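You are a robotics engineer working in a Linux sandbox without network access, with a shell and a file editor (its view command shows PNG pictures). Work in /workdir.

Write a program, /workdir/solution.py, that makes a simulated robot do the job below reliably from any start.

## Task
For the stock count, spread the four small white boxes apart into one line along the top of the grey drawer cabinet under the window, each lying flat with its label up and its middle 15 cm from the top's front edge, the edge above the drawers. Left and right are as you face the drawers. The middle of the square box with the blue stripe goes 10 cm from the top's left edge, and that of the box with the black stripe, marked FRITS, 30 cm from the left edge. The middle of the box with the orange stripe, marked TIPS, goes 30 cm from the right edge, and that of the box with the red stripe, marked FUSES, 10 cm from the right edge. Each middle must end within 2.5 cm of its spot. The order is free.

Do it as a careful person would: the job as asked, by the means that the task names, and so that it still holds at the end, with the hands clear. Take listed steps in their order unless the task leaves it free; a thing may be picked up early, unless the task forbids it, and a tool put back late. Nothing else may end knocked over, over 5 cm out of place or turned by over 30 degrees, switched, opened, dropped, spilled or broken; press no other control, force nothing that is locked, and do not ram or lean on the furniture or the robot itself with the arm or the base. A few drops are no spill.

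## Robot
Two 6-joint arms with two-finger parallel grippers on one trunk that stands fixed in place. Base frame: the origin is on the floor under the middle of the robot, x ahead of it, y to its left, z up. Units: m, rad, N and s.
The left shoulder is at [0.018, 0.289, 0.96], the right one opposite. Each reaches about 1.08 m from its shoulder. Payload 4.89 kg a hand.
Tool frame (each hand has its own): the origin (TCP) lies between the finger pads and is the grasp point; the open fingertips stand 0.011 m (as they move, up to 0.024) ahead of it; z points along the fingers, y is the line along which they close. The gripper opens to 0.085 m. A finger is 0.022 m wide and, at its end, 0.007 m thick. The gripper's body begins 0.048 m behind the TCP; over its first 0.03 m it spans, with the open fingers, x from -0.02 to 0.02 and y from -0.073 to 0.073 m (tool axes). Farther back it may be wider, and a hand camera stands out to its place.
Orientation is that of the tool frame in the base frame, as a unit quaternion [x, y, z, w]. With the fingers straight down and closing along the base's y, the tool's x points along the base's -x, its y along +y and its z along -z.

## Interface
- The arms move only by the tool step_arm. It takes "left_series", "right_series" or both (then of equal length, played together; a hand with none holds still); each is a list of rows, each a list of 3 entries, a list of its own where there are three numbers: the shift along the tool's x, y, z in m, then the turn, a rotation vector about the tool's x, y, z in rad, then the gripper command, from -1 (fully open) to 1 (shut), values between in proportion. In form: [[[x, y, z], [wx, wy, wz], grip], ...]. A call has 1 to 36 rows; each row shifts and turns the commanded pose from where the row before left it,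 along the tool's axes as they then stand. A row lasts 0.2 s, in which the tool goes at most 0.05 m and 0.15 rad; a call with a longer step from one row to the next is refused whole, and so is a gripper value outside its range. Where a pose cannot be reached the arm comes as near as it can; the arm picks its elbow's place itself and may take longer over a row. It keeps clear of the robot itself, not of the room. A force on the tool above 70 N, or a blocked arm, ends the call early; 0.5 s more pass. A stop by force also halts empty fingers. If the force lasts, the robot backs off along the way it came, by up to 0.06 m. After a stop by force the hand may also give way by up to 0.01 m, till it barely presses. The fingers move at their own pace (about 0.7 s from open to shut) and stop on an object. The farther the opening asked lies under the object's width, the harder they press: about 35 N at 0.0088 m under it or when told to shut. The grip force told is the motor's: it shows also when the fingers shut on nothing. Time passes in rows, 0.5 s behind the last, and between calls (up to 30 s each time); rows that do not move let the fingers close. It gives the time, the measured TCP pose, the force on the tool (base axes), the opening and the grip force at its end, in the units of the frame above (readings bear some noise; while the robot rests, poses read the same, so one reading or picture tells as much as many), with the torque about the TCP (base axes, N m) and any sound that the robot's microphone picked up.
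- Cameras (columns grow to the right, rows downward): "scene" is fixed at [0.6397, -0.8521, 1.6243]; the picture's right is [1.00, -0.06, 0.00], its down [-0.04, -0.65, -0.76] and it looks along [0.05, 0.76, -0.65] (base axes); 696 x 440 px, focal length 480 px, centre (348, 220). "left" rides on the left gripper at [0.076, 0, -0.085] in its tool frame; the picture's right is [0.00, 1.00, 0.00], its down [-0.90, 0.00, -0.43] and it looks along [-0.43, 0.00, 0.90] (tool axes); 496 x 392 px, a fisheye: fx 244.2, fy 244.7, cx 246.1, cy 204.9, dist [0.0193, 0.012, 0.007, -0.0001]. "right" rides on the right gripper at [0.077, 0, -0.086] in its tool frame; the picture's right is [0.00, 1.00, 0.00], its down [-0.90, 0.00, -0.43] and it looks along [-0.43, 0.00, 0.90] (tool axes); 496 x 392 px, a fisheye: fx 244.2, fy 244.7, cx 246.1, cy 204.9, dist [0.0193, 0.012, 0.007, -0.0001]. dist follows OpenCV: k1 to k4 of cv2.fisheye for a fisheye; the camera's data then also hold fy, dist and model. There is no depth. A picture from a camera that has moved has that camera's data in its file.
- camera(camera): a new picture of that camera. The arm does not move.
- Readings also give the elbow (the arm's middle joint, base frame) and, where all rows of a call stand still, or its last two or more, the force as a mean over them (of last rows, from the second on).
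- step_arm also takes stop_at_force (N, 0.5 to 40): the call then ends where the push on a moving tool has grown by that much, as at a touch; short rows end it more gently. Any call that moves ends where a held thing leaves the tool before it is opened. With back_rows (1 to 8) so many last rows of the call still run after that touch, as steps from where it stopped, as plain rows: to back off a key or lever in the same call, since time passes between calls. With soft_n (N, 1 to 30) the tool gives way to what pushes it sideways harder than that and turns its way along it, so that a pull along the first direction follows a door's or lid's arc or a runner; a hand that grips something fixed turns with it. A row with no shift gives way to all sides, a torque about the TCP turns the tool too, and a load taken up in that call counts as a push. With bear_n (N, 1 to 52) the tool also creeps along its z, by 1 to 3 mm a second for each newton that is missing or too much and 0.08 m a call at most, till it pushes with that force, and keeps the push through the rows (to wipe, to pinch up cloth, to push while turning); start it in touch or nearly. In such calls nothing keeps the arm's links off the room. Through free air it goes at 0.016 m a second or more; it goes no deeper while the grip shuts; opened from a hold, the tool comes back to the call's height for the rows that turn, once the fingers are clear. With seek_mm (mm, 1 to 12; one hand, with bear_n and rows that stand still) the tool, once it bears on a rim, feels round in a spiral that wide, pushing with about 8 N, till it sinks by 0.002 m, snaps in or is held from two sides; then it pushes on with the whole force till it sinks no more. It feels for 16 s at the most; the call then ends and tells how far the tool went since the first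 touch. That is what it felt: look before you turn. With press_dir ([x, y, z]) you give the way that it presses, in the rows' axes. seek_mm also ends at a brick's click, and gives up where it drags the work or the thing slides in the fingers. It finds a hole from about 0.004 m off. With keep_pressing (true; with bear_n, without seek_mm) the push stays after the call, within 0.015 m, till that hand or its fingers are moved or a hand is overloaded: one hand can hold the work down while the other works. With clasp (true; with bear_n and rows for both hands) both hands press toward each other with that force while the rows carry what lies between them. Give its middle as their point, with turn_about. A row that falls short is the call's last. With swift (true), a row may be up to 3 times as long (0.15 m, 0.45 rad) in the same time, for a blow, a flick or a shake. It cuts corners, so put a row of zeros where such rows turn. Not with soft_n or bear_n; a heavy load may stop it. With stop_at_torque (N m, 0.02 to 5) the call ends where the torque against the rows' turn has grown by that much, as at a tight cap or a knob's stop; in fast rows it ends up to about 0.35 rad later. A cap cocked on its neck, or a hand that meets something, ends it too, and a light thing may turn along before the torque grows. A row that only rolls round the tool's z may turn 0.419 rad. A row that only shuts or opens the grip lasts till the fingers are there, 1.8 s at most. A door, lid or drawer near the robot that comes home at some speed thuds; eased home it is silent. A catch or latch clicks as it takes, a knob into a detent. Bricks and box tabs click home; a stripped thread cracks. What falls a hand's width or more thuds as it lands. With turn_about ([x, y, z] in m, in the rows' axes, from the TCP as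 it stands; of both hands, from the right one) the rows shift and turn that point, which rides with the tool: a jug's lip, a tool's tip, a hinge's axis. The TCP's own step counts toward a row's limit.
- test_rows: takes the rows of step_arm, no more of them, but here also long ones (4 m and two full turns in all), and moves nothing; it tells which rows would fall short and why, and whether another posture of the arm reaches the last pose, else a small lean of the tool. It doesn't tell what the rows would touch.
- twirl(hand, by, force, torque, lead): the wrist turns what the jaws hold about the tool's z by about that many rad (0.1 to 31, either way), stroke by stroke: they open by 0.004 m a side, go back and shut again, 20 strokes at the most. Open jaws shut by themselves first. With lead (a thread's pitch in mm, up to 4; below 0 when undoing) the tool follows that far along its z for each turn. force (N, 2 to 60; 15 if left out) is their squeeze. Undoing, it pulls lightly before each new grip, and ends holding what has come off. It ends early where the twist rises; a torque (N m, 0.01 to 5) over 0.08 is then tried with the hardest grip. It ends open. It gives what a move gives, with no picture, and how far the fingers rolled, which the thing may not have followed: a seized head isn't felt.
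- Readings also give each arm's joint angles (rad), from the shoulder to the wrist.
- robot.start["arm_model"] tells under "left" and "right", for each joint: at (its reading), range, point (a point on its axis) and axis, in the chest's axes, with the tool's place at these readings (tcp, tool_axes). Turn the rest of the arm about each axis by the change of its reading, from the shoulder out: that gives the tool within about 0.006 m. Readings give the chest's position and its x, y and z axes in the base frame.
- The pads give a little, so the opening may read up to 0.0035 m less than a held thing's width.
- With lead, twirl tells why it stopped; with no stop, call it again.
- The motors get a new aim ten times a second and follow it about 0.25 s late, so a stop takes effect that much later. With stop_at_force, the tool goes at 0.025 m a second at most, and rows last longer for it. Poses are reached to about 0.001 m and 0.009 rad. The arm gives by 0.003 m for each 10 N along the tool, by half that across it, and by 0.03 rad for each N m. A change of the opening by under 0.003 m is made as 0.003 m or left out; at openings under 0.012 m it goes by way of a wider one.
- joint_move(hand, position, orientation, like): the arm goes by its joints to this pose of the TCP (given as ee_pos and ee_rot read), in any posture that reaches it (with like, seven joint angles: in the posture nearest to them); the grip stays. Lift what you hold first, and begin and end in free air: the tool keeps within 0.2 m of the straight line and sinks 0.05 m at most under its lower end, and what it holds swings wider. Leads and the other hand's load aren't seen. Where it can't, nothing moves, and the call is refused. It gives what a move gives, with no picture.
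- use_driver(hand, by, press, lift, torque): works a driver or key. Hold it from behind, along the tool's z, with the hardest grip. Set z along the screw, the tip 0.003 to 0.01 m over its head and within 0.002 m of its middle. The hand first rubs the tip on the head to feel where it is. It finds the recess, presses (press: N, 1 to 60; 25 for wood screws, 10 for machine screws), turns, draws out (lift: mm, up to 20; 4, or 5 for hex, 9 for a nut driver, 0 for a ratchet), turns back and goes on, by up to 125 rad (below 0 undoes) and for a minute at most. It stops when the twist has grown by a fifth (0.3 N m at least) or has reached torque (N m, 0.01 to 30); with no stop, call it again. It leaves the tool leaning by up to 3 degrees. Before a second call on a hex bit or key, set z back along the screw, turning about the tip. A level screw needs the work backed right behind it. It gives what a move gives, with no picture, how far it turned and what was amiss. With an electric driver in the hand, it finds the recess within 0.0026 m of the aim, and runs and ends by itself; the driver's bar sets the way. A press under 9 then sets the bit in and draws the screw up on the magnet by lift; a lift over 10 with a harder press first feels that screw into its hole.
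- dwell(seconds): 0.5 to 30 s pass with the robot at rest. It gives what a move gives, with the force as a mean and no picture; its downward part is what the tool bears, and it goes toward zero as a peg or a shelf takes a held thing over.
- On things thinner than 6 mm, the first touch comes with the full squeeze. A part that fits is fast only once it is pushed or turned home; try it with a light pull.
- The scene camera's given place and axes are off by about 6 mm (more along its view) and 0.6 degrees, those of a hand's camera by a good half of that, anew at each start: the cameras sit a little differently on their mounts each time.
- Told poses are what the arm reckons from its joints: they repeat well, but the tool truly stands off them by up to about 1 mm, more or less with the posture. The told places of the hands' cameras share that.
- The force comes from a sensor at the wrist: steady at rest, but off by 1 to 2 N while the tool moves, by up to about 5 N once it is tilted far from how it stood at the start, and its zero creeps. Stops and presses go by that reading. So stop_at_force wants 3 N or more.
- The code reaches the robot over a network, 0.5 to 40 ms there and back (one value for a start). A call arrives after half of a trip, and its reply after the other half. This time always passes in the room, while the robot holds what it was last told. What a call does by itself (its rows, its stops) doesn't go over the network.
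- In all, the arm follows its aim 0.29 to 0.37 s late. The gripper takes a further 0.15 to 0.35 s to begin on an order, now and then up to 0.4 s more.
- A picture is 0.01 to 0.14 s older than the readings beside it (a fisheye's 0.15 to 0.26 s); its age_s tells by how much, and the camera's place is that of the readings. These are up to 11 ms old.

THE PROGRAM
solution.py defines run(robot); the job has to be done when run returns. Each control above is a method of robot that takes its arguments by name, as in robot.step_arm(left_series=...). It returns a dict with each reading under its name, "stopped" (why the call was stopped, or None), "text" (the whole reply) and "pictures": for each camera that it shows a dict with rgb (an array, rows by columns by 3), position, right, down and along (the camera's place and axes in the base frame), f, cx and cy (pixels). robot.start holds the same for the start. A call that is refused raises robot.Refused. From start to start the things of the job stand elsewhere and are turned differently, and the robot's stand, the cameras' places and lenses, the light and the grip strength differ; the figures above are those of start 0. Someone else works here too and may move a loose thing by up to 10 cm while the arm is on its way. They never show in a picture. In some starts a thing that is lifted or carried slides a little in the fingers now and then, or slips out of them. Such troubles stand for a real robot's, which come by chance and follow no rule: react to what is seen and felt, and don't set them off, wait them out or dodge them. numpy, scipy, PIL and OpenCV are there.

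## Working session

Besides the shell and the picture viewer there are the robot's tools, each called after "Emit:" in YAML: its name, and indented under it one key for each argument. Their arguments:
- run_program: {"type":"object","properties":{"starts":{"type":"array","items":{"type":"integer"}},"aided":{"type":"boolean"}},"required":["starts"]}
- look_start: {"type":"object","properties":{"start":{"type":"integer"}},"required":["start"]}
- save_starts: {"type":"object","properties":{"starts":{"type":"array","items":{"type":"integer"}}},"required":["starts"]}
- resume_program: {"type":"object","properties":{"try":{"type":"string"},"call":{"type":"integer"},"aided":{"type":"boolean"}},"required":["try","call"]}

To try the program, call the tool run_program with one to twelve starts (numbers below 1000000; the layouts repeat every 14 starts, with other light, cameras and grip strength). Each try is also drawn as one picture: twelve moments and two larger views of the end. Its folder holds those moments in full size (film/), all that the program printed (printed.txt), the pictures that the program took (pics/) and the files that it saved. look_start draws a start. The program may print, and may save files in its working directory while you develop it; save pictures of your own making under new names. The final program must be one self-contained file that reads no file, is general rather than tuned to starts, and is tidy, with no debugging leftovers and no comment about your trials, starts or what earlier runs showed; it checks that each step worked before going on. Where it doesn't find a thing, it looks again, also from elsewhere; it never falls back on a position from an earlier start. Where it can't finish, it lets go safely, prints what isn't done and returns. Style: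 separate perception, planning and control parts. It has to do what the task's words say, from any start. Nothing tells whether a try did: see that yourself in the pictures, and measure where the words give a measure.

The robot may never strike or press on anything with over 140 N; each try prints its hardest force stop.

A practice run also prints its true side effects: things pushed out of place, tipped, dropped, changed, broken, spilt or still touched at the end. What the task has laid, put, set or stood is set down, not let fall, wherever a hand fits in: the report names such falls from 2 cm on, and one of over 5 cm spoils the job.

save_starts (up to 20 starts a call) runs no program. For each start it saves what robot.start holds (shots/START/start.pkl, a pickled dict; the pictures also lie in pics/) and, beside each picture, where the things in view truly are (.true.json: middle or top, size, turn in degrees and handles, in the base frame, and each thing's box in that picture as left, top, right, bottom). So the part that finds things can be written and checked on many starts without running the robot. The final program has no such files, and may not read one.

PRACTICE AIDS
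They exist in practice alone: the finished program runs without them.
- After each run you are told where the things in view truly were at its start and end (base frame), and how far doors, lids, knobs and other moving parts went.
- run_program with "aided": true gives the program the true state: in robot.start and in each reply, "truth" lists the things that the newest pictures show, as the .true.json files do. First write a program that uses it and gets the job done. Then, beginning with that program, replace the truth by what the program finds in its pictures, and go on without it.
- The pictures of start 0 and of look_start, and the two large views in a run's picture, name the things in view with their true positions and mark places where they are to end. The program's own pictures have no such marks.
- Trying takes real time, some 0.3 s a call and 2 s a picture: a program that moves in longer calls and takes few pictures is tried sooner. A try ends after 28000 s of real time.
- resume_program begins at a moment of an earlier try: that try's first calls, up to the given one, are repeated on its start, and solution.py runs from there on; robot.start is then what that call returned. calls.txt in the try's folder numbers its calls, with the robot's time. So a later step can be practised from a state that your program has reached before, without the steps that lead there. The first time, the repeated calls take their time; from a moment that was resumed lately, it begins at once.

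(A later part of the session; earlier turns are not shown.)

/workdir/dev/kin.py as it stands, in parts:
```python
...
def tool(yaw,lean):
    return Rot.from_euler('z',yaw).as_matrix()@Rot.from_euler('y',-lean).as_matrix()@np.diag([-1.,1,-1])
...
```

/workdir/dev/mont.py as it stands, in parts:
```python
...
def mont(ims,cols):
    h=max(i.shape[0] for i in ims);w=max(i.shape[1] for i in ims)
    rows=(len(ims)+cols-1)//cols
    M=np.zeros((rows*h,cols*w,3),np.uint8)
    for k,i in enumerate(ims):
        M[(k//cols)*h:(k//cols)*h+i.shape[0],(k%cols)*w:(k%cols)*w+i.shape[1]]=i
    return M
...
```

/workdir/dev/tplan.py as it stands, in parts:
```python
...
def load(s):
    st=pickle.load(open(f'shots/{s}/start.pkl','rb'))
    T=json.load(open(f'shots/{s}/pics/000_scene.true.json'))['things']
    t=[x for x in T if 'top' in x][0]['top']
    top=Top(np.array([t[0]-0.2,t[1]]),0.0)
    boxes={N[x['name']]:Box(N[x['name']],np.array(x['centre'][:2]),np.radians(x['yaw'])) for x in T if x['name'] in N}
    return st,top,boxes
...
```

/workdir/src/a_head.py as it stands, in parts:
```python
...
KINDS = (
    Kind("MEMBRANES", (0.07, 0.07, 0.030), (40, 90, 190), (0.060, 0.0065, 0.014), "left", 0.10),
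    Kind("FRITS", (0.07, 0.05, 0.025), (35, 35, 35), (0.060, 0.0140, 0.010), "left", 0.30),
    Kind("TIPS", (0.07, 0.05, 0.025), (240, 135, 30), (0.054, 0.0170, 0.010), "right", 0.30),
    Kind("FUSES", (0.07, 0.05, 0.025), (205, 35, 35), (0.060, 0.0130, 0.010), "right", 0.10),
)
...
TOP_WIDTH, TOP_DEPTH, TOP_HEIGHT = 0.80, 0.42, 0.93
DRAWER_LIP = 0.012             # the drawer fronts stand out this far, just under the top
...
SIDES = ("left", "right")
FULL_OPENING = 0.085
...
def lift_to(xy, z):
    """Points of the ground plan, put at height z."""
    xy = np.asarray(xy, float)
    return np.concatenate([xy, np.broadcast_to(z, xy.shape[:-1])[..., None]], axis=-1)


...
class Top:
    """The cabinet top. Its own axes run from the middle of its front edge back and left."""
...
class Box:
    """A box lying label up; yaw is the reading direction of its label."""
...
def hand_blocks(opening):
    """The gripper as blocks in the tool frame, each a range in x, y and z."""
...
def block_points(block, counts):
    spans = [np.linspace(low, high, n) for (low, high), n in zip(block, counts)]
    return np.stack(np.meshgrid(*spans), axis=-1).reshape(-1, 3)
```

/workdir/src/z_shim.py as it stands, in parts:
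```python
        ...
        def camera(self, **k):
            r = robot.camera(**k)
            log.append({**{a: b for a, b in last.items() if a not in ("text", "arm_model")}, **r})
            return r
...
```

Emit:
run_program:
  starts: [1,2,4,5,6,7,8,9,10,11,12,13]
  aided: true

```text
start 1: the program ran to its end; ended at 124 s after 83 calls; force stops 0; side effects: none; picture: runs/005_start1/film.png
truly, at the start (base frame, m): membrane box middle [0.843, -0.062, 0.945], turned 152.0 degrees; archive cabinet top top [0.816, 0.0, 0.93], turned -90.0 degrees; fuses box middle [0.87, 0.051, 0.942], turned 120.0 degrees; frits box middle [0.738, -0.04, 0.942], turned 180.0 degrees; tips box middle [0.738, 0.04, 0.942], turned 180.0 degrees; archive jul drawer middle [0.722, -0.197, 0.829], slid to 0.0 (shut 0.0, open 0.3); archive jan drawer middle [0.723, 0.197, 0.829], slid to 0.0 (shut 0.0, open 0.3)
truly, at the end (base frame, m): membrane box middle [0.761, 0.3, 0.945], turned 180.0 degrees; archive cabinet top top [0.816, 0.0, 0.93], turned -90.0 degrees; fuses box middle [0.76, -0.299, 0.942], turned 90.0 degrees; frits box middle [0.76, 0.1, 0.942], turned 180.0 degrees; tips box middle [0.762, -0.1, 0.942], turned -180.0 degrees
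truly, parts that move: archive jul drawer slides from 0 (shut) to 300 (open) mm: 0 at the start, 0 to 0 on the way, 0 at the end; archive jan drawer slides from 0 (shut) to 300 (open) mm: 0 at the start, 0 to 0 on the way, 0 at the end; archive feb drawer slides from 0 (shut) to 300 (open) mm: 0 at the start, 0 to 0 on the way, 0 at the end; archive aug drawer slides from 0 (shut) to 300 (open) mm: 0 at the start, 0 to 0 on the way, 0 at the end; archive mar drawer slides from 0 (shut) to 300 (open) mm: 0 at the start, 0 to 0 on the way, 0 at the end; archive sep drawer slides from 0 (shut) to 300 (open) mm: 0 at the start, 0 to 0 on the way, 0 at the end

start 2: the program ran to its end; ended at 171 s after 121 calls; force stops 0; side effects: none; picture: runs/005_start2/film.png
truly, at the start (base frame, m): membrane box middle [0.915, -0.116, 0.945], turned 153.0 degrees; archive cabinet top top [0.866, -0.05, 0.93], turned -90.0 degrees; fuses box middle [0.918, 0.004, 0.942], turned -94.0 degrees; frits box middle [0.795, -0.098, 0.942], turned 108.0 degrees; tips box middle [0.826, -0.01, 0.942], turned 180.0 degrees; archive jul drawer middle [0.772, -0.247, 0.829], slid to 0.0 (shut 0.0, open 0.3)
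truly, at the end (base frame, m): membrane box middle [0.809, 0.25, 0.945], turned 180.0 degrees; archive cabinet top top [0.866, -0.05, 0.93], turned -90.0 degrees; fuses box middle [0.81, -0.349, 0.942], turned -90.0 degrees; frits box middle [0.81, 0.051, 0.942], turned -180.0 degrees; tips box middle [0.809, -0.149, 0.942], turned 180.0 degrees
truly, parts that move: archive jul drawer slides from 0 (shut) to 300 (open) mm: 0 at the start, 0 to 0 on the way, 0 at the end; archive jan drawer slides from 0 (shut) to 300 (open) mm: 0 at the start, 0 to 0 on the way, 0 at the end; archive aug drawer slides from 0 (shut) to 300 (open) mm: 0 at the start, 0 to 0 on the way, 0 at the end; archive feb drawer slides from 0 (shut) to 300 (open) mm: 0 at the start, 0 to 0 on the way, 0 at the end; archive sep drawer slides from 0 (shut) to 300 (open) mm: 0 at the start, 0 to 0 on the way, 0 at the end; archive mar drawer slides from 0 (shut) to 300 (open) mm: 0 at the start, 0 to 0 on the way, 0 at the end

start 4: the program ran to its end; ended at 125 s after 83 calls; force stops 0; side effects: none; picture: runs/005_start4/film.png
truly, at the start (base frame, m): membrane box middle [0.921, -0.081, 0.945], turned 180.0 degrees; archive cabinet top top [0.866, -0.05, 0.93], turned -90.0 degrees; fuses box middle [0.921, 0.019, 0.942], turned 180.0 degrees; frits box middle [0.797, -0.085, 0.942], turned -164.0 degrees; tips box middle [0.806, 0.009, 0.942], turned 180.0 degrees; archive jul drawer middle [0.772, -0.247, 0.829], slid to 0.0 (shut 0.0, open 0.3); archive jan drawer middle [0.773, 0.147, 0.829], slid to 0.0 (shut 0.0, open 0.3)
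truly, at the end (base frame, m): membrane box middle [0.811, 0.25, 0.945], turned 180.0 degrees; archive cabinet top top [0.866, -0.05, 0.93], turned -90.0 degrees; fuses box middle [0.811, -0.35, 0.942], turned -180.0 degrees; frits box middle [0.81, 0.049, 0.942], turned -180.0 degrees; tips box middle [0.81, -0.151, 0.942], turned 180.0 degrees
truly, parts that move: archive jul drawer slides from 0 (shut) to 300 (open) mm: 0 at the start, 0 to 0 on the way, 0 at the end; archive jan drawer slides from 0 (shut) to 300 (open) mm: 0 at the start, 0 to 0 on the way, 0 at the end; archive feb drawer slides from 0 (shut) to 300 (open) mm: 0 at the start, 0 to 0 on the way, 0 at the end; archive aug drawer slides from 0 (shut) to 300 (open) mm: 0 at the start, 0 to 0 on the way, 0 at the end; archive mar drawer slides from 0 (shut) to 300 (open) mm: 0 at the start, 0 to 0 on the way, 0 at the end; archive sep drawer slides from 0 (shut) to 300 (open) mm: 0 at the start, 0 to 0 on the way, 0 at the end

start 5: the program ran to its end; ended at 120 s after 77 calls; force stops 0; side effects: none; picture: runs/005_start5/film.png
truly, at the start (base frame, m): membrane box middle [0.929, -0.086, 0.945], turned -23.0 degrees; archive cabinet top top [0.866, -0.05, 0.93], turned -90.0 degrees; fuses box middle [0.906, 0.0, 0.942], turned 180.0 degrees; frits box middle [0.791, -0.09, 0.942], turned 180.0 degrees; tips box middle [0.81, -0.01, 0.942], turned 166.0 degrees; archive jul drawer middle [0.772, -0.247, 0.829], slid to 0.0 (shut 0.0, open 0.3)
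truly, at the end (base frame, m): membrane box middle [0.811, 0.25, 0.945], turned 0.0 degrees; archive cabinet top top [0.866, -0.05, 0.93], turned -90.0 degrees; fuses box middle [0.81, -0.349, 0.942], turned -180.0 degrees; frits box middle [0.81, 0.05, 0.942], turned -180.0 degrees; tips box middle [0.809, -0.15, 0.942], turned 180.0 degrees
truly, parts that move: archive jul drawer slides from 0 (shut) to 300 (open) mm: 0 at the start, 0 to 0 on the way, 0 at the end; archive jan drawer slides from 0 (shut) to 300 (open) mm: 0 at the start, 0 to 0 on the way, 0 at the end; archive aug drawer slides from 0 (shut) to 300 (open) mm: 0 at the start, 0 to 0 on the way, 0 at the end; archive feb drawer slides from 0 (shut) to 300 (open) mm: 0 at the start, 0 to 0 on the way, 0 at the end; archive mar drawer slides from 0 (shut) to 300 (open) mm: 0 at the start, 0 to 0 on the way, 0 at the end; archive sep drawer slides from 0 (shut) to 300 (open) mm: 0 at the start, 0 to 0 on the way, 0 at the end

start 6: the program ran to its end; ended at 139 s after 90 calls; force stops 0; side effects: none; picture: runs/005_start6/film.png
truly, at the start (base frame, m): membrane box middle [0.859, -0.145, 0.945], turned 173.0 degrees; archive cabinet top top [0.816, -0.1, 0.93], turned -90.0 degrees; fuses box middle [0.876, -0.051, 0.942], turned -16.0 degrees; frits box middle [0.756, -0.156, 0.942], turned 180.0 degrees; tips box middle [0.762, -0.059, 0.942], turned 37.0 degrees
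truly, at the end (base frame, m): membrane box middle [0.76, 0.2, 0.945], turned -180.0 degrees; archive cabinet top top [0.816, -0.1, 0.93], turned -90.0 degrees; fuses box middle [0.761, -0.4, 0.942], turned 0.0 degrees; frits box middle [0.76, 0.0, 0.942], turned -180.0 degrees; tips box middle [0.76, -0.2, 0.942], turned 0.0 degrees
truly, parts that move: archive jan drawer slides from 0 (shut) to 300 (open) mm: 0 at the start, 0 to 0 on the way, 0 at the end; archive jul drawer slides from 0 (shut) to 300 (open) mm: 0 at the start, 0 to 0 on the way, 0 at the end; archive aug drawer slides from 0 (shut) to 300 (open) mm: 0 at the start, 0 to 0 on the way, 0 at the end; archive feb drawer slides from 0 (shut) to 300 (open) mm: 0 at the start, 0 to 0 on the way, 0 at the end; archive sep drawer slides from 0 (shut) to 300 (open) mm: 0 at the start, 0 to 0 on the way, 0 at the end; archive mar drawer slides from 0 (shut) to 300 (open) mm: 0 at the start, 0 to 0 on the way, 0 at the end

start 7: the program ran to its end; ended at 130 s after 83 calls; force stops 0; side effects: none; picture: runs/005_start7/film.png
truly, at the start (base frame, m): membrane box middle [0.885, -0.045, 0.945], turned -157.0 degrees; archive cabinet top top [0.816, 0.0, 0.93], turned -90.0 degrees; fuses box middle [0.871, 0.063, 0.942], turned 180.0 degrees; frits box middle [0.756, -0.046, 0.942], turned 117.0 degrees; tips box middle [0.771, 0.052, 0.942], turned -139.0 degrees; archive jan drawer middle [0.723, 0.197, 0.829], slid to 0.0 (shut 0.0, open 0.3); archive jul drawer middle [0.722, -0.197, 0.829], slid to 0.0 (shut 0.0, open 0.3)
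truly, at the end (base frame, m): membrane box middle [0.761, 0.3, 0.945], turned -90.0 degrees; archive cabinet top top [0.816, 0.0, 0.93], turned -90.0 degrees; fuses box middle [0.761, -0.3, 0.942], turned 180.0 degrees; frits box middle [0.76, 0.1, 0.942], turned -180.0 degrees; tips box middle [0.759, -0.1, 0.942], turned 180.0 degrees
truly, parts that move: archive jan drawer slides from 0 (shut) to 300 (open) mm: 0 at the start, 0 to 0 on the way, 0 at the end; archive jul drawer slides from 0 (shut) to 300 (open) mm: 0 at the start, 0 to 0 on the way, 0 at the end; archive feb drawer slides from 0 (shut) to 300 (open) mm: 0 at the start, 0 to 0 on the way, 0 at the end; archive aug drawer slides from 0 (shut) to 300 (open) mm: 0 at the start, 0 to 0 on the way, 0 at the end; archive mar drawer slides from 0 (shut) to 300 (open) mm: 0 at the start, 0 to 0 on the way, 0 at the end; archive sep drawer slides from 0 (shut) to 300 (open) mm: 0 at the start, 0 to 0 on the way, 0 at the end

start 8: the program ran to its end; ended at 128 s after 83 calls; force stops 0; side effects: none; picture: runs/005_start8/film.png
truly, at the start (base frame, m): membrane box middle [0.862, -0.064, 0.945], turned 7.0 degrees; archive cabinet top top [0.816, 0.0, 0.93], turned -90.0 degrees; fuses box middle [0.891, 0.037, 0.942], turned 118.0 degrees; frits box middle [0.756, -0.04, 0.942], turned 180.0 degrees; tips box middle [0.756, 0.04, 0.942], turned 180.0 degrees; archive jul drawer middle [0.722, -0.197, 0.829], slid to 0.0 (shut 0.0, open 0.3)
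truly, at the end (base frame, m): membrane box middle [0.761, 0.3, 0.945], turned 0.0 degrees; archive cabinet top top [0.816, 0.0, 0.93], turned -90.0 degrees; fuses box middle [0.76, -0.3, 0.942], turned 90.0 degrees; frits box middle [0.76, 0.1, 0.942], turned 180.0 degrees; tips box middle [0.759, -0.101, 0.942], turned 180.0 degrees
truly, parts that move: archive jul drawer slides from 0 (shut) to 300 (open) mm: 0 at the start, 0 to 0 on the way, 0 at the end; archive jan drawer slides from 0 (shut) to 300 (open) mm: 0 at the start, 0 to 0 on the way, 0 at the end; archive aug drawer slides from 0 (shut) to 300 (open) mm: 0 at the start, 0 to 0 on the way, 0 at the end; archive feb drawer slides from 0 (shut) to 300 (open) mm: 0 at the start, 0 to 0 on the way, 0 at the end; archive sep drawer slides from 0 (shut) to 300 (open) mm: 0 at the start, 0 to 0 on the way, 0 at the end; archive mar drawer slides from 0 (shut) to 300 (open) mm: 0 at the start, 0 to 0 on the way, 0 at the end

start 9: the program ran to its end; ended at 136 s after 90 calls; force stops 0; side effects: none; picture: runs/005_start9/film.png
truly, at the start (base frame, m): membrane box middle [0.871, -0.05, 0.945], turned 180.0 degrees; archive cabinet top top [0.816, 0.0, 0.93], turned -90.0 degrees; fuses box middle [0.871, 0.05, 0.942], turned 180.0 degrees; frits box middle [0.765, -0.048, 0.942], turned -82.0 degrees; tips box middle [0.756, 0.04, 0.942], turned 180.0 degrees; archive jul drawer middle [0.722, -0.197, 0.829], slid to 0.0 (shut 0.0, open 0.3)
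truly, at the end (base frame, m): membrane box middle [0.761, 0.3, 0.945], turned -180.0 degrees; archive cabinet top top [0.816, 0.0, 0.93], turned -90.0 degrees; fuses box middle [0.761, -0.3, 0.942], turned -180.0 degrees; frits box middle [0.76, 0.1, 0.942], turned 0.0 degrees; tips box middle [0.76, -0.1, 0.942], turned 180.0 degrees
truly, parts that move: archive jul drawer slides from 0 (shut) to 300 (open) mm: 0 at the start, 0 to 0 on the way, 0 at the end; archive jan drawer slides from 0 (shut) to 300 (open) mm: 0 at the start, 0 to 0 on the way, 0 at the end; archive aug drawer slides from 0 (shut) to 300 (open) mm: 0 at the start, 0 to 0 on the way, 0 at the end; archive feb drawer slides from 0 (shut) to 300 (open) mm: 0 at the start, 0 to 0 on the way, 0 at the end; archive sep drawer slides from 0 (shut) to 300 (open) mm: 0 at the start, 0 to 0 on the way, 0 at the end; archive mar drawer slides from 0 (shut) to 300 (open) mm: 0 at the start, 0 to 0 on the way, 0 at the end

start 10: the program ran to its end; ended at 128 s after 91 calls; force stops 0; side effects: none; picture: runs/005_start10/film.png
truly, at the start (base frame, m): membrane box middle [0.877, -0.113, 0.945], turned -129.0 degrees; archive cabinet top top [0.816, -0.05, 0.93], turned -90.0 degrees; fuses box middle [0.844, 0.01, 0.942], turned 150.0 degrees; frits box middle [0.738, -0.09, 0.942], turned 180.0 degrees; tips box middle [0.738, -0.01, 0.942], turned 180.0 degrees; archive jan drawer middle [0.723, 0.147, 0.829], slid to 0.0 (shut 0.0, open 0.3)
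truly, at the end (base frame, m): membrane box middle [0.761, 0.251, 0.945], turned -90.0 degrees; archive cabinet top top [0.816, -0.05, 0.93], turned -90.0 degrees; fuses box middle [0.76, -0.35, 0.942], turned 180.0 degrees; frits box middle [0.759, 0.05, 0.942], turned 180.0 degrees; tips box middle [0.76, -0.151, 0.942], turned 180.0 degrees
truly, parts that move: archive jan drawer slides from 0 (shut) to 300 (open) mm: 0 at the start, 0 to 0 on the way, 0 at the end; archive jul drawer slides from 0 (shut) to 300 (open) mm: 0 at the start, 0 to 0 on the way, 0 at the end; archive aug drawer slides from 0 (shut) to 300 (open) mm: 0 at the start, 0 to 0 on the way, 0 at the end; archive feb drawer slides from 0 (shut) to 300 (open) mm: 0 at the start, 0 to 0 on the way, 0 at the end; archive mar drawer slides from 0 (shut) to 300 (open) mm: 0 at the start, 0 to 0 on the way, 0 at the end; archive sep drawer slides from 0 (shut) to 300 (open) mm: 0 at the start, 0 to 0 on the way, 0 at the end

start 11: the program ran to its end; ended at 140 s after 94 calls; force stops 0; side effects: none; picture: runs/005_start11/film.png
truly, at the start (base frame, m): membrane box middle [0.878, -0.043, 0.945], turned -14.0 degrees; archive cabinet top top [0.816, 0.0, 0.93], turned -90.0 degrees; fuses box middle [0.871, 0.068, 0.942], turned 180.0 degrees; frits box middle [0.756, -0.022, 0.942], turned 180.0 degrees; tips box middle [0.756, 0.058, 0.942], turned 180.0 degrees; archive jul drawer middle [0.722, -0.197, 0.829], slid to 0.0 (shut 0.0, open 0.3); archive jan drawer middle [0.723, 0.197, 0.829], slid to 0.0 (shut 0.0, open 0.3)
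truly, at the end (base frame, m): membrane box middle [0.761, 0.301, 0.945], turned 0.0 degrees; archive cabinet top top [0.816, 0.0, 0.93], turned -90.0 degrees; fuses box middle [0.759, -0.301, 0.942], turned -180.0 degrees; frits box middle [0.758, 0.101, 0.942], turned 180.0 degrees; tips box middle [0.76, -0.101, 0.942], turned 180.0 degrees
truly, parts that move: archive jul drawer slides from 0 (shut) to 300 (open) mm: 0 at the start, 0 to 0 on the way, 0 at the end; archive jan drawer slides from 0 (shut) to 300 (open) mm: 0 at the start, 0 to 0 on the way, 0 at the end; archive feb drawer slides from 0 (shut) to 300 (open) mm: 0 at the start, 0 to 0 on the way, 0 at the end; archive aug drawer slides from 0 (shut) to 300 (open) mm: 0 at the start, 0 to 0 on the way, 0 at the end; archive mar drawer slides from 0 (shut) to 300 (open) mm: 0 at the start, 0 to 0 on the way, 0 at the end; archive sep drawer slides from 0 (shut) to 300 (open) mm: 0 at the start, 0 to 0 on the way, 0 at the end

start 12: the program ran to its end; ended at 127 s after 83 calls; force stops 0; side effects: none; picture: runs/005_start12/film.png
truly, at the start (base frame, m): membrane box middle [0.87, -0.056, 0.945], turned -89.0 degrees; archive cabinet top top [0.816, 0.0, 0.93], turned -90.0 degrees; fuses box middle [0.872, 0.043, 0.942], turned -25.0 degrees; frits box middle [0.739, -0.04, 0.942], turned 180.0 degrees; tips box middle [0.739, 0.04, 0.942], turned 180.0 degrees; archive jul drawer middle [0.722, -0.197, 0.829], slid to 0.0 (shut 0.0, open 0.3); archive jan drawer middle [0.723, 0.197, 0.829], slid to 0.0 (shut 0.0, open 0.3)
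truly, at the end (base frame, m): membrane box middle [0.76, 0.3, 0.945], turned -90.0 degrees; archive cabinet top top [0.816, 0.0, 0.93], turned -90.0 degrees; fuses box middle [0.76, -0.3, 0.942], turned 0.0 degrees; frits box middle [0.761, 0.1, 0.942], turned 180.0 degrees; tips box middle [0.76, -0.1, 0.942], turned 180.0 degrees
truly, parts that move: archive jul drawer slides from 0 (shut) to 300 (open) mm: 0 at the start, 0 to 0 on the way, 0 at the end; archive jan drawer slides from 0 (shut) to 300 (open) mm: 0 at the start, 0 to 0 on the way, 0 at the end; archive aug drawer slides from 0 (shut) to 300 (open) mm: 0 at the start, 0 to 0 on the way, 0 at the end; archive feb drawer slides from 0 (shut) to 300 (open) mm: 0 at the start, 0 to 0 on the way, 0 at the end; archive sep drawer slides from 0 (shut) to 300 (open) mm: 0 at the start, 0 to 0 on the way, 0 at the end; archive mar drawer slides from 0 (shut) to 300 (open) mm: 0 at the start, 0 to 0 on the way, 0 at the end

start 13: the program ran to its end; ended at 121 s after 81 calls; force stops 0; side effects: none; picture: runs/005_start13/film.png
truly, at the start (base frame, m): membrane box middle [0.856, -0.15, 0.945], turned 180.0 degrees; archive cabinet top top [0.816, -0.1, 0.93], turned -90.0 degrees; fuses box middle [0.875, -0.058, 0.942], turned 95.0 degrees; frits box middle [0.758, -0.156, 0.942], turned 158.0 degrees; tips box middle [0.741, -0.06, 0.942], turned 180.0 degrees; archive jul drawer middle [0.722, -0.297, 0.829], slid to 0.0 (shut 0.0, open 0.3)
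truly, at the end (base frame, m): membrane box middle [0.761, 0.2, 0.945], turned 90.0 degrees; archive cabinet top top [0.816, -0.1, 0.93], turned -90.0 degrees; fuses box middle [0.76, -0.401, 0.942], turned 90.0 degrees; frits box middle [0.759, 0.0, 0.942], turned 180.0 degrees; tips box middle [0.76, -0.2, 0.942], turned -180.0 degrees
truly, parts that move: archive jul drawer slides from 0 (shut) to 300 (open) mm: 0 at the start, 0 to 0 on the way, 0 at the end; archive jan drawer slides from 0 (shut) to 300 (open) mm: 0 at the start, 0 to 0 on the way, 0 at the end; archive aug drawer slides from 0 (shut) to 300 (open) mm: 0 at the start, 0 to 0 on the way, 0 at the end; archive feb drawer slides from 0 (shut) to 300 (open) mm: 0 at the start, 0 to 0 on the way, 0 at the end; archive sep drawer slides from 0 (shut) to 300 (open) mm: 0 at the start, 0 to 0 on the way, 0 at the end; archive mar drawer slides from 0 (shut) to 300 (open) mm: 0 at the start, 0 to 0 on the way, 0 at the end
```

```bash
cd /workdir; for d in runs/005*; do echo $d; grep -vE "^(move |grip|carried None|placed \[ ?-?0\.(00[012]| *) +-?0\.(00[012]| *)\])" $d/out.txt | grep -vE "^in hand \[ ?-?0\.(00[0123]| *) +-?0\.(00[012]| *)\] \(0.98[0-6], [01]\)" | grep -vE "^down (None|stopped in row 1[12])" | grep -vE "^(left|right|chest)" | cut -c1-170; done; grep -h grip\  runs/005*/out.txt | awk '{print $3}' | sort -n | sed -n '1p;$p'; sed -n 1,22p runs/005_start1/calls.txt | tr '\n' ';'
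```

```text
runs/005_start1
runs/005_start10
carried stopped in row 5 (right hand): the held thing left the tool; the commanded pose is now the measured one 0.0405
in hand [0.077 0.32 ] (0.942, 0) -27.0
LOST time: 43.2
stopped in row 5 (right hand): the held thing left the tool; the commanded pose is now the measured one
in hand [0. 0.] (0.979, 1) 0.0
down stopped in row 10 (right hand): the force on the tool changed by as much as was asked; the commanded pose now lies on the row's line, as far along as the tool got [-
moved True [-0.082  0.011]
runs/005_start11
carried stopped in row 17 (right hand): the held thing left the tool; the commanded pose is now the measured one 0.04
in hand [0.084 0.028] (0.942, 0) 0.0
LOST time: 75.0
stopped in row 17 (right hand): the held thing left the tool; the commanded pose is now the measured one
moved True [ 0.07  -0.016]
runs/005_start12
runs/005_start13
runs/005_start2
carried stopped in row 14 (right hand): the held thing left the tool; the commanded pose is now the measured one 0.0399
in hand [-0.001  0.006] (0.942, 0) -3.0
LOST time: 19.0
stopped in row 14 (right hand): the held thing left the tool; the commanded pose is now the measured one
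moved True [0.012 0.062]
carried stopped in row 12 (right hand): the held thing left the tool; the commanded pose is now the measured one 0.0397
in hand [0.005 0.024] (0.942, 0) -2.0
LOST time: 48.3
stopped in row 12 (right hand): the held thing left the tool; the commanded pose is now the measured one
in hand [-0.002 -0.   ] (0.977, 4) 0.0
down stopped in row 9 (left hand): the force on the tool changed by as much as was asked; the commanded pose now lies on the row's line, as far along as the tool got [-0.
carried stopped in row 8 (right hand): the held thing left the tool; the commanded pose is now the measured one 0.0605
in hand [0.096 0.266] (0.942, 0) -3.0
LOST time: 136.2
stopped in row 8 (right hand): the held thing left the tool; the commanded pose is now the measured one
runs/005_start4
in hand [-0.001 -0.001] (0.98, 0) -1.0
in hand [ 0.004 -0.001] (0.985, 0) -1.0
runs/005_start5
moved True [-0.079  0.01 ]
runs/005_start6
moved True [-0.056  0.012]
runs/005_start7
runs/005_start8
runs/005_start9
moved True [-0.052  0.007]
18.3
42.7
1 0.1 s camera;2 2.1 s step_arm;3 2.1 s camera;4 2.1 s camera;5 5.2 s step_arm;6 8.1 s step_arm;7 8.1 s camera;8 9.4 s step_arm;9 12.2 s step_arm;10 12.2 s camera;11 14.1 s step_arm;12 15.4 s step_arm;13 20.1 s step_arm;14 20.1 s camera;15 21.2 s step_arm;16 24.0 s step_arm;17 25.5 s step_arm;18 27.4 s step_arm;19 27.4 s camera;20 30.3 s step_arm;21 34.8 s step_arm;22 34.8 s camera;
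```

```bash
cd /workdir; cat > src/b1_view.py <<'E'

# --------------------------------------------------------------------------------------
# Perception
# --------------------------------------------------------------------------------------

class View:
    """A picture with its camera. A hand's view also knows what the gripper hides."""

    def __init__(self, picture, correction=(0.0, 0.0, 0.0), tool=None, opening=FULL_OPENING):
        self.picture = picture
        self.rgb = np.asarray(picture["rgb"], np.float32) / 255
        self.grey = cv2.GaussianBlur(self.rgb.mean(axis=2), (0, 0), 0.7)
        self.axes = np.array([picture[key] for key in ("right", "down", "along")], float)
        self.position = np.array(picture["position"], float) + correction @ self.axes
        self.tool = tool
        self.clear = np.zeros(self.grey.shape, np.float32)
        self.clear[2:-2, 2:-2] = 1
        if tool is not None:
            rows, columns = np.indices(self.grey.shape)
            lens_rim = 1.1 * picture["f"]
            self.clear[np.hypot(columns - picture["cx"], rows - picture["cy"]) > lens_rim] = 0
            for block in hand_blocks(opening):
                pixels = self.project(tool[0] + block_points(block, (3, 5, 3)) @ tool[1].T)
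                cv2.fillConvexPoly(self.clear, cv2.convexHull(np.rint(pixels).astype(np.int32)), 0)
            self.clear = cv2.erode(self.clear, np.ones((5, 5), np.uint8))

    def project(self, points):
        p = self.picture
        x, y, z = np.moveaxis((points - self.position) @ self.axes.T, -1, 0)
        if p.get("model") == "fisheye":
            radius = np.hypot(x, y) + 1e-9
            angle = np.arctan2(radius, z)
            scale = angle * np.polyval(np.append(p["dist"][::-1], 1), angle ** 2) / radius
        else:
            scale = 1 / np.maximum(z, 1e-3)
        return np.stack([p["cx"] + p["f"] * scale * x,
                         p["cy"] + p.get("fy", p["f"]) * scale * y], axis=-1)

    def sample(self, image, points):
        """An image of this view at a two-dimensional array of points in space."""
        pixels = self.project(points).astype(np.float32)
        return cv2.remap(image, pixels, None, cv2.INTER_LINEAR, borderMode=cv2.BORDER_REPLICATE)

    def pixel_size(self, point):
        """The length that a pixel covers on a level plane at a point."""
        steps = self.project(point + 0.001 * np.eye(3)[:2]) - self.project(point)
        return 0.001 / math.sqrt(abs(np.linalg.det(steps)) + 1e-9)


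def climb(score, start, steps, rounds):
    """Maximises a score that takes many rows of parameters at once, on shrinking grids."""
    best, steps = np.array(start, float), np.array(steps, float)
    pattern = np.array(list(itertools.product((0, -1, 1), repeat=len(best))))
    for _ in range(rounds):
        for _ in range(6):
            scores = score(best + pattern * steps)
            index = int(np.argmax(scores))
            best = best + pattern[index] * steps
            if index == 0:
                break
        steps = steps / 2
    return best, float(scores[index])


def grid(*spans):
    return np.stack(np.meshgrid(*spans, indexing="ij"), axis=-1).reshape(-1, len(spans))


def calibrate_hand_camera(views):
    """The camera's true place less its given one, in its own axes, from where the open
    fingers show in its pictures: they are dark against the cabinet."""
    tip, inner, half, thick = 0.011, FULL_OPENING / 2, 0.011, 0.007
    points, outward = [], []
    for s, t in itertools.product((-1, 1), np.linspace(0.1, 0.9, 7)):
        points += [(half, s * (inner + t * thick), tip), (half * (1 - 2 * t), s * inner, tip),
                   (-half, s * inner, tip - 0.025 * t), (half, s * (inner + thick), tip - 0.006 * t)]
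        outward += [(0.8, 0, 0.6), (0, -s, 0), (0, -s, 0), (0, s, 0)]
    points, outward = np.array(points), np.array(outward)

    def score(corrections, gap=0.0007):
        total = 0.0
        for view in views:
            position, axes = view.tool
            moved = position - (corrections @ view.axes)[:, None]
            out, within = (view.sample(view.grey, moved + (points + s * gap * outward) @ axes.T)
                           for s in (1, -1))
            total += np.tanh(3 * (out - within)).mean(axis=1) / len(views)
        return total

    span = np.arange(-0.010, 0.0101, 0.001)
    candidates = grid(span, span, span)
    rough = candidates[np.argmax(score(candidates, 0.001))]
    return climb(score, rough, [0.0005] * 3, 3)


def top_outline(front_gap=0.0):
    """Points round the top in its own axes, with the way out of it at each."""
    across = np.linspace(-1, 1, 40) * (TOP_WIDTH / 2 - 0.02)
    deep = np.linspace(0.02, TOP_DEPTH - 0.02, 30)
    points = ([(-DRAWER_LIP, v) for v in across] + [(TOP_DEPTH, v) for v in across]
              + [(u, s * TOP_WIDTH / 2) for s in (1, -1) for u in deep])
    outward = [(-1, 0)] * 40 + [(1, 0)] * 40 + [(0, 1)] * 30 + [(0, -1)] * 30
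    return np.array(points), np.array(outward, float)


def fit_top(views, near=None):
    """Lays the top's outline where the pictures turn darker outward all round it.

    Returns the top and, for the front, back, left and right edge, how clearly it shows.
    """
    points, outward = top_outline()

    def contrast(poses, gap):
        """Mean over the views that see them of the step at the outline's points."""
        cos, sin = np.cos(poses[:, 2:]), np.sin(poses[:, 2:])
        total, seen = 0.0, 0.0
        sides = []
        for s in (-1, 1):
            u, v = (points + s * gap * outward).T
            sides.append(lift_to(np.stack([poses[:, :1] + cos * u - sin * v,
                                           poses[:, 1:2] + sin * u + cos * v], -1), TOP_HEIGHT))
        for view in views:
            within, out = (view.sample(view.grey, side) for side in sides)
            clear = view.sample(view.clear, sides[0]) * view.sample(view.clear, sides[1])
            total += clear * np.tanh(2.5 * (within - out) / (within + out + 0.1))
            seen += clear
        return total, seen

    def score(poses, gap):
        return contrast(poses, gap)[0].mean(axis=1)

    if near is None:
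        poses = grid(np.arange(0.45, 0.86, 0.015), np.arange(-0.35, 0.351, 0.02),
                     np.radians(np.arange(-24, 25, 3)))
        scores = np.concatenate([score(part, 0.014) for part in np.array_split(poses, 8)])
    else:
        span = np.arange(-0.03, 0.031, 0.006)
        poses = [*near.front, near.yaw] + grid(span, span, np.radians([-3, -1.5, 0, 1.5, 3]))
        scores = score(poses, 0.007)
    pose, _ = climb(lambda p: score(p, 0.007), poses[np.argmax(scores)], [0.004, 0.004, 0.01], 2)
    pose, _ = climb(lambda p: score(p, 0.003), pose, [0.002, 0.002, 0.004], 3)
    total, seen = (np.split(a[0], [40, 80, 110]) for a in contrast(pose[None], 0.006))
    return Top(pose[:2], float(pose[2])), [t.sum() / max(n.sum(), 10) for t, n in zip(total, seen)]

E
cat > dev/data.py <<'E'
import pickle,glob,time,os
SRC=''.join(open('src/'+f).read() for f in sorted(os.listdir('src')) if f[0] in 'ab')
exec(SRC)
from dev.mont import mont
def frame(r,h): return np.array(r[h+'_ee_pos'],float),Rotation.from_quat(r[h+'_ee_rot']).as_matrix()
def view(r,c,cor=None):
    if c=='scene': return View(r['pictures'][c])
    return View(r['pictures'][c],np.zeros(3) if cor is None else cor[c],frame(r,c),r[c+'_grip_width'])
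def truth(r):
    return {k:(Box(k,np.array(t['centre'][:2]),np.radians(t['yaw'])),t['centre'][2]-k.size[2]/2-0.93,t['tilt']) for t in r['truth'] for k in KINDS if t['name'][:4].upper()==k.name[:4]}
def ttop(r):
    t=[x for x in r['truth'] if 'top' in x][0]['top']; return Top(np.array([t[0]-0.2,t[1]]),0.0)
def runs(pat='runs/00[45]_*'):
    for d in sorted(glob.glob(pat),key=lambda d:int(d.split('start')[1])):
        yield d,pickle.load(open(d+'/log.pkl','rb'))
def cal(log):
    return {h:calibrate_hand_camera([view(r,h) for r in log[:4] if h in r['pictures']])[0] for h in SIDES}
E
cat > dev/t1.py <<'E'
from dev.data import *
np.set_printoptions(precision=1,suppress=True,linewidth=200)
for d,log in runs():
    t=time.time()
    o=''
    for h in SIDES:
        a,sa=calibrate_hand_camera([view(log[0],h)]);b,sb=calibrate_hand_camera([view(r,h) for r in log[1:4] if h in r['pictures']])
        o+=f'{a*1000}{sa:.2f} {b*1000}{sb:.2f} | '
    cor=cal(log);T=ttop(log[0])
    t1,s1=fit_top([view(log[0],c,cor) for c in log[0]['pictures']])
    t2,s2=fit_top([view(r,c,cor) for r in log[2:4] for c in r['pictures']],t1)
    print(d[-7:],o,(t1.front-T.front)*1000,'%.1f'%np.degrees(t1.yaw),np.array(s1)*10,(t2.front-T.front)*1000,'%.1f'%np.degrees(t2.yaw),np.array(s2)*10,'%.1f'%(time.time()-t))
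E
python3 -m dev.t1
```

```text
_start0 [ 0.7 -3.9 -6.9]0.55 [ 0.6 -4.5 -7.1]0.50 | [ 0.6 -1.4  1.2]0.59 [ 0.2 -1.4  2. ]0.49 |  [-16.5   5. ] 0.2 [2.8 1.2 4.  5.8] [-3.5 -1.5] -0.0 [6.2 4.9 3.5 6.1] 2.0
_start1 [-2.6  3.4 -0. ]0.58 [-6.4 -1.9  6.4]0.15 | [0.9 3.4 1.5]0.76 [ 3.4  2.1 -3.1]0.21 |  [-10.   -1.5] -0.3 [4.3 6.1 3.6 5.9] [-4.5  0. ] -0.1 [7.4 3.2 1.8 6.2] 2.1
_start2 [ 3.5  0.7 10.6]0.68 [ 3.5  0.6 11. ]0.50 | [ 2.4 -2.5  0.2]0.81 [ 2.4 -2.8  0.2]0.45 |  [-16.   -6.5] -0.1 [3.5 3.1 1.6 5.6] [-3. -1.] -0.1 [5.1 4.2 0.7 6.6] 1.9
_start3 [-1.1 -4.3 -5. ]0.53 [-1.4 -4.6 -5.3]0.36 | [ 5.9  0.2 -4.1]0.71 [ 5.7 -2.5 11.9]0.22 |  [-14.5  -2.5] -0.3 [2.9 1.1 4.4 4.9] [-4.5  3.5] -0.1 [6.6 2.8 2.1 5.8] 1.8
_start4 [-0.1 -3.8  9.4]0.70 [-0.1 -4.1  9. ]0.39 | [-3.9 -4.1  0.4]0.52 [-1.8 -2.5  6.5]0.27 |  [ 7.5 15.5] 0.1 [5.  0.8 0.8 3.2] [-5.   3.5] 0.1 [4.9 4.  0.6 5.4] 1.9
_start5 [ 1.  -2.   2.1]0.56 [ 0.9 -2.5  2.6]0.38 | [ 6.6 -1.8  2. ]0.43 [-7.5 -9.   8. ]0.22 |  [ 11.5 -10. ] -0.3 [4.  6.1 0.3 3.7] [-2.5  3.5] -0.2 [3.4 4.4 0.6 3.7] 1.8
_start6 [ 3.7 -3.4 -0. ]0.62 [ 3.4 -3.3  0.5]0.42 | [-1.3 -0.5  5.4]0.73 [-1.6 -0.   5.9]0.54 |  [-12.5  -0.5] 0.2 [4.  1.5 0.2 4.2] [-5.  1.] -0.1 [5.8 2.6 1.5 6.3] 1.9
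_start7 [-0.5 -1.8 -1.1]0.68 [-0.6 -1.9 -1.3]0.45 | [ 2.5 -0.4  8.7]0.60 [ 3.  -0.3  9.5]0.36 |  [ 6.5 -3.5] 0.1 [ 4.1 -5.6  3.8  3.1] [-3.5  1. ] -0.1 [4.9 3.7 0.5 5.1] 1.6
_start8 [ 6.5 -5.  -9.4]0.46 [ 4.4 -3.9 -4.6]0.34 | [-0.3 -6.3 -5.1]0.81 [-0.4 -6.3 -4.6]0.26 |  [ 7. -3.] 0.1 [ 6.  -4.6  5.   5.7] [-6.5 -1.5] 0.2 [7.2 4.5 3.  7.4] 1.4
_start9 [ 1.2 -0.3  5.6]0.53 [ 0.9 -0.3  5.5]0.36 | [ 0.7 -1.1  1. ]0.67 [ 0.6 -0.9  1.1]0.46 |  [ 7.5 -1. ] -0.3 [ 3.8 -5.5  3.3  3.9] [-3.5  0. ] -0.3 [6.5 4.6 2.3 6.3] 1.3
start10 [-3.3 -0.4 -4. ]0.50 [-3.  -1.  -3.8]0.27 | [4.6 0.5 4.4]0.76 [4.5 0.1 5. ]0.23 |  [ 5. 19.] 0.0 [ 4.5 -3.4  0.2  3.6] [-4.5 -3. ] 0.2 [6.3 3.4 1.3 6.2] 1.5
start11 [ 1.2 -1.   7. ]0.51 [ 1.2 -1.8  7.1]0.45 | [3.4 4.1 2.9]0.72 [3.5 4.5 3.1]0.38 |  [ 7.5 10. ] -0.2 [5.9 5.2 4.9 1.8] [-3.5  3. ] -0.2 [4.6 4.5 1.3 5.3] 1.9
start12 [2.4 0.2 5.2]0.59 [ 2.2 -0.3  5.1]0.56 | [ 2.  3. -5.]0.77 [ 1.7  3.2 -5.4]0.54 |  [-13.5   0. ] 0.0 [ 4.6 -0.   0.8  4.9] [-4.  1.] -0.2 [4.6 3.7 0.8 5.6] 1.9
start13 [-0.5 -2.   1.5]0.56 [-0.5 -2.1  1.4]0.39 | [ 2.   1.4 -0.3]0.70 [ 2.   1.5 -0. ]0.53 |  [ 6. 11.] 0.6 [4.8 4.3 3.9 2.7] [-4. -2.] -0.1 [6.3 3.8 2.6 6.8] 2.0
```

```bash
cd /workdir; cat > dev/t2.py <<'E'
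from dev.data import *
ims=[]
for d,log in runs():
    if int(d.split('start')[1]) not in (1,4,5,8,10,11): continue
    cor=cal(log)
    for r in log[2:4]:
        for c in r['pictures']:
            v=view(r,c,cor);im=r['pictures'][c]['rgb'][:,:,::-1].copy()
            cs,_=cv2.findContours(v.clear.astype(np.uint8),cv2.RETR_LIST,cv2.CHAIN_APPROX_NONE);cv2.drawContours(im,cs,-1,(0,255,0))
            ims.append(im)
cv2.imwrite('dev/a.png',mont(ims,4))
E
python3 -m dev.t2
```

```text
(no output)
```

View /workdir/dev/a.png

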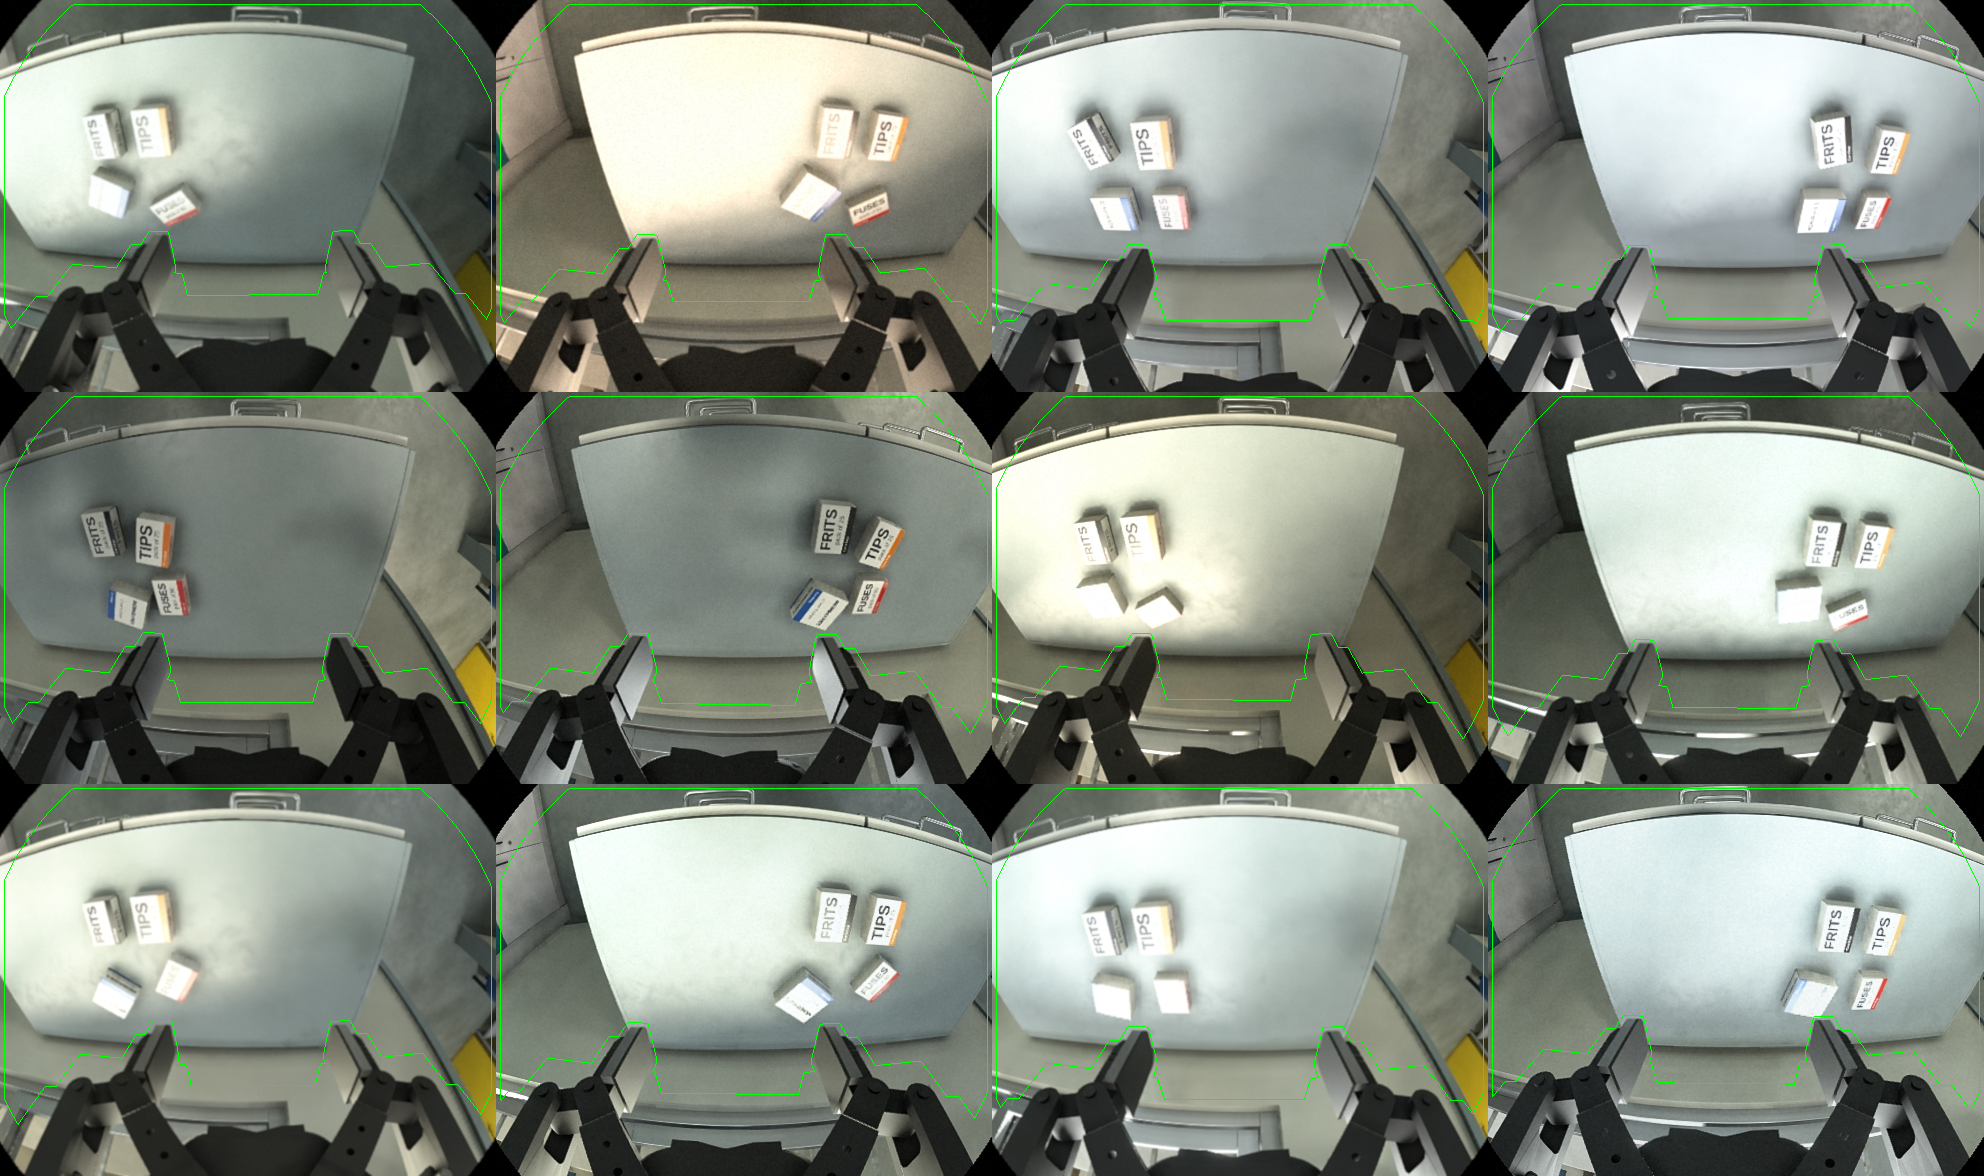

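```bash
cd /workdir; cat > dev/t2.py <<'E'
from dev.data import *
ims=[]
for d,log in runs():
    if int(d.split('start')[1]) not in (1,8,10,11,9): continue
    for r in log[4:6]+log[8:12]:
        for c in r['pictures']:
            ims.append(cv2.resize(r['pictures'][c]['rgb'][20:350,40:456,::-1],None,fx=.7,fy=.7,interpolation=cv2.INTER_AREA)[:231,:291])
cv2.imwrite('dev/a.png',mont(ims,6))
E
python3 -m dev.t2
```

```text
(no output)
```

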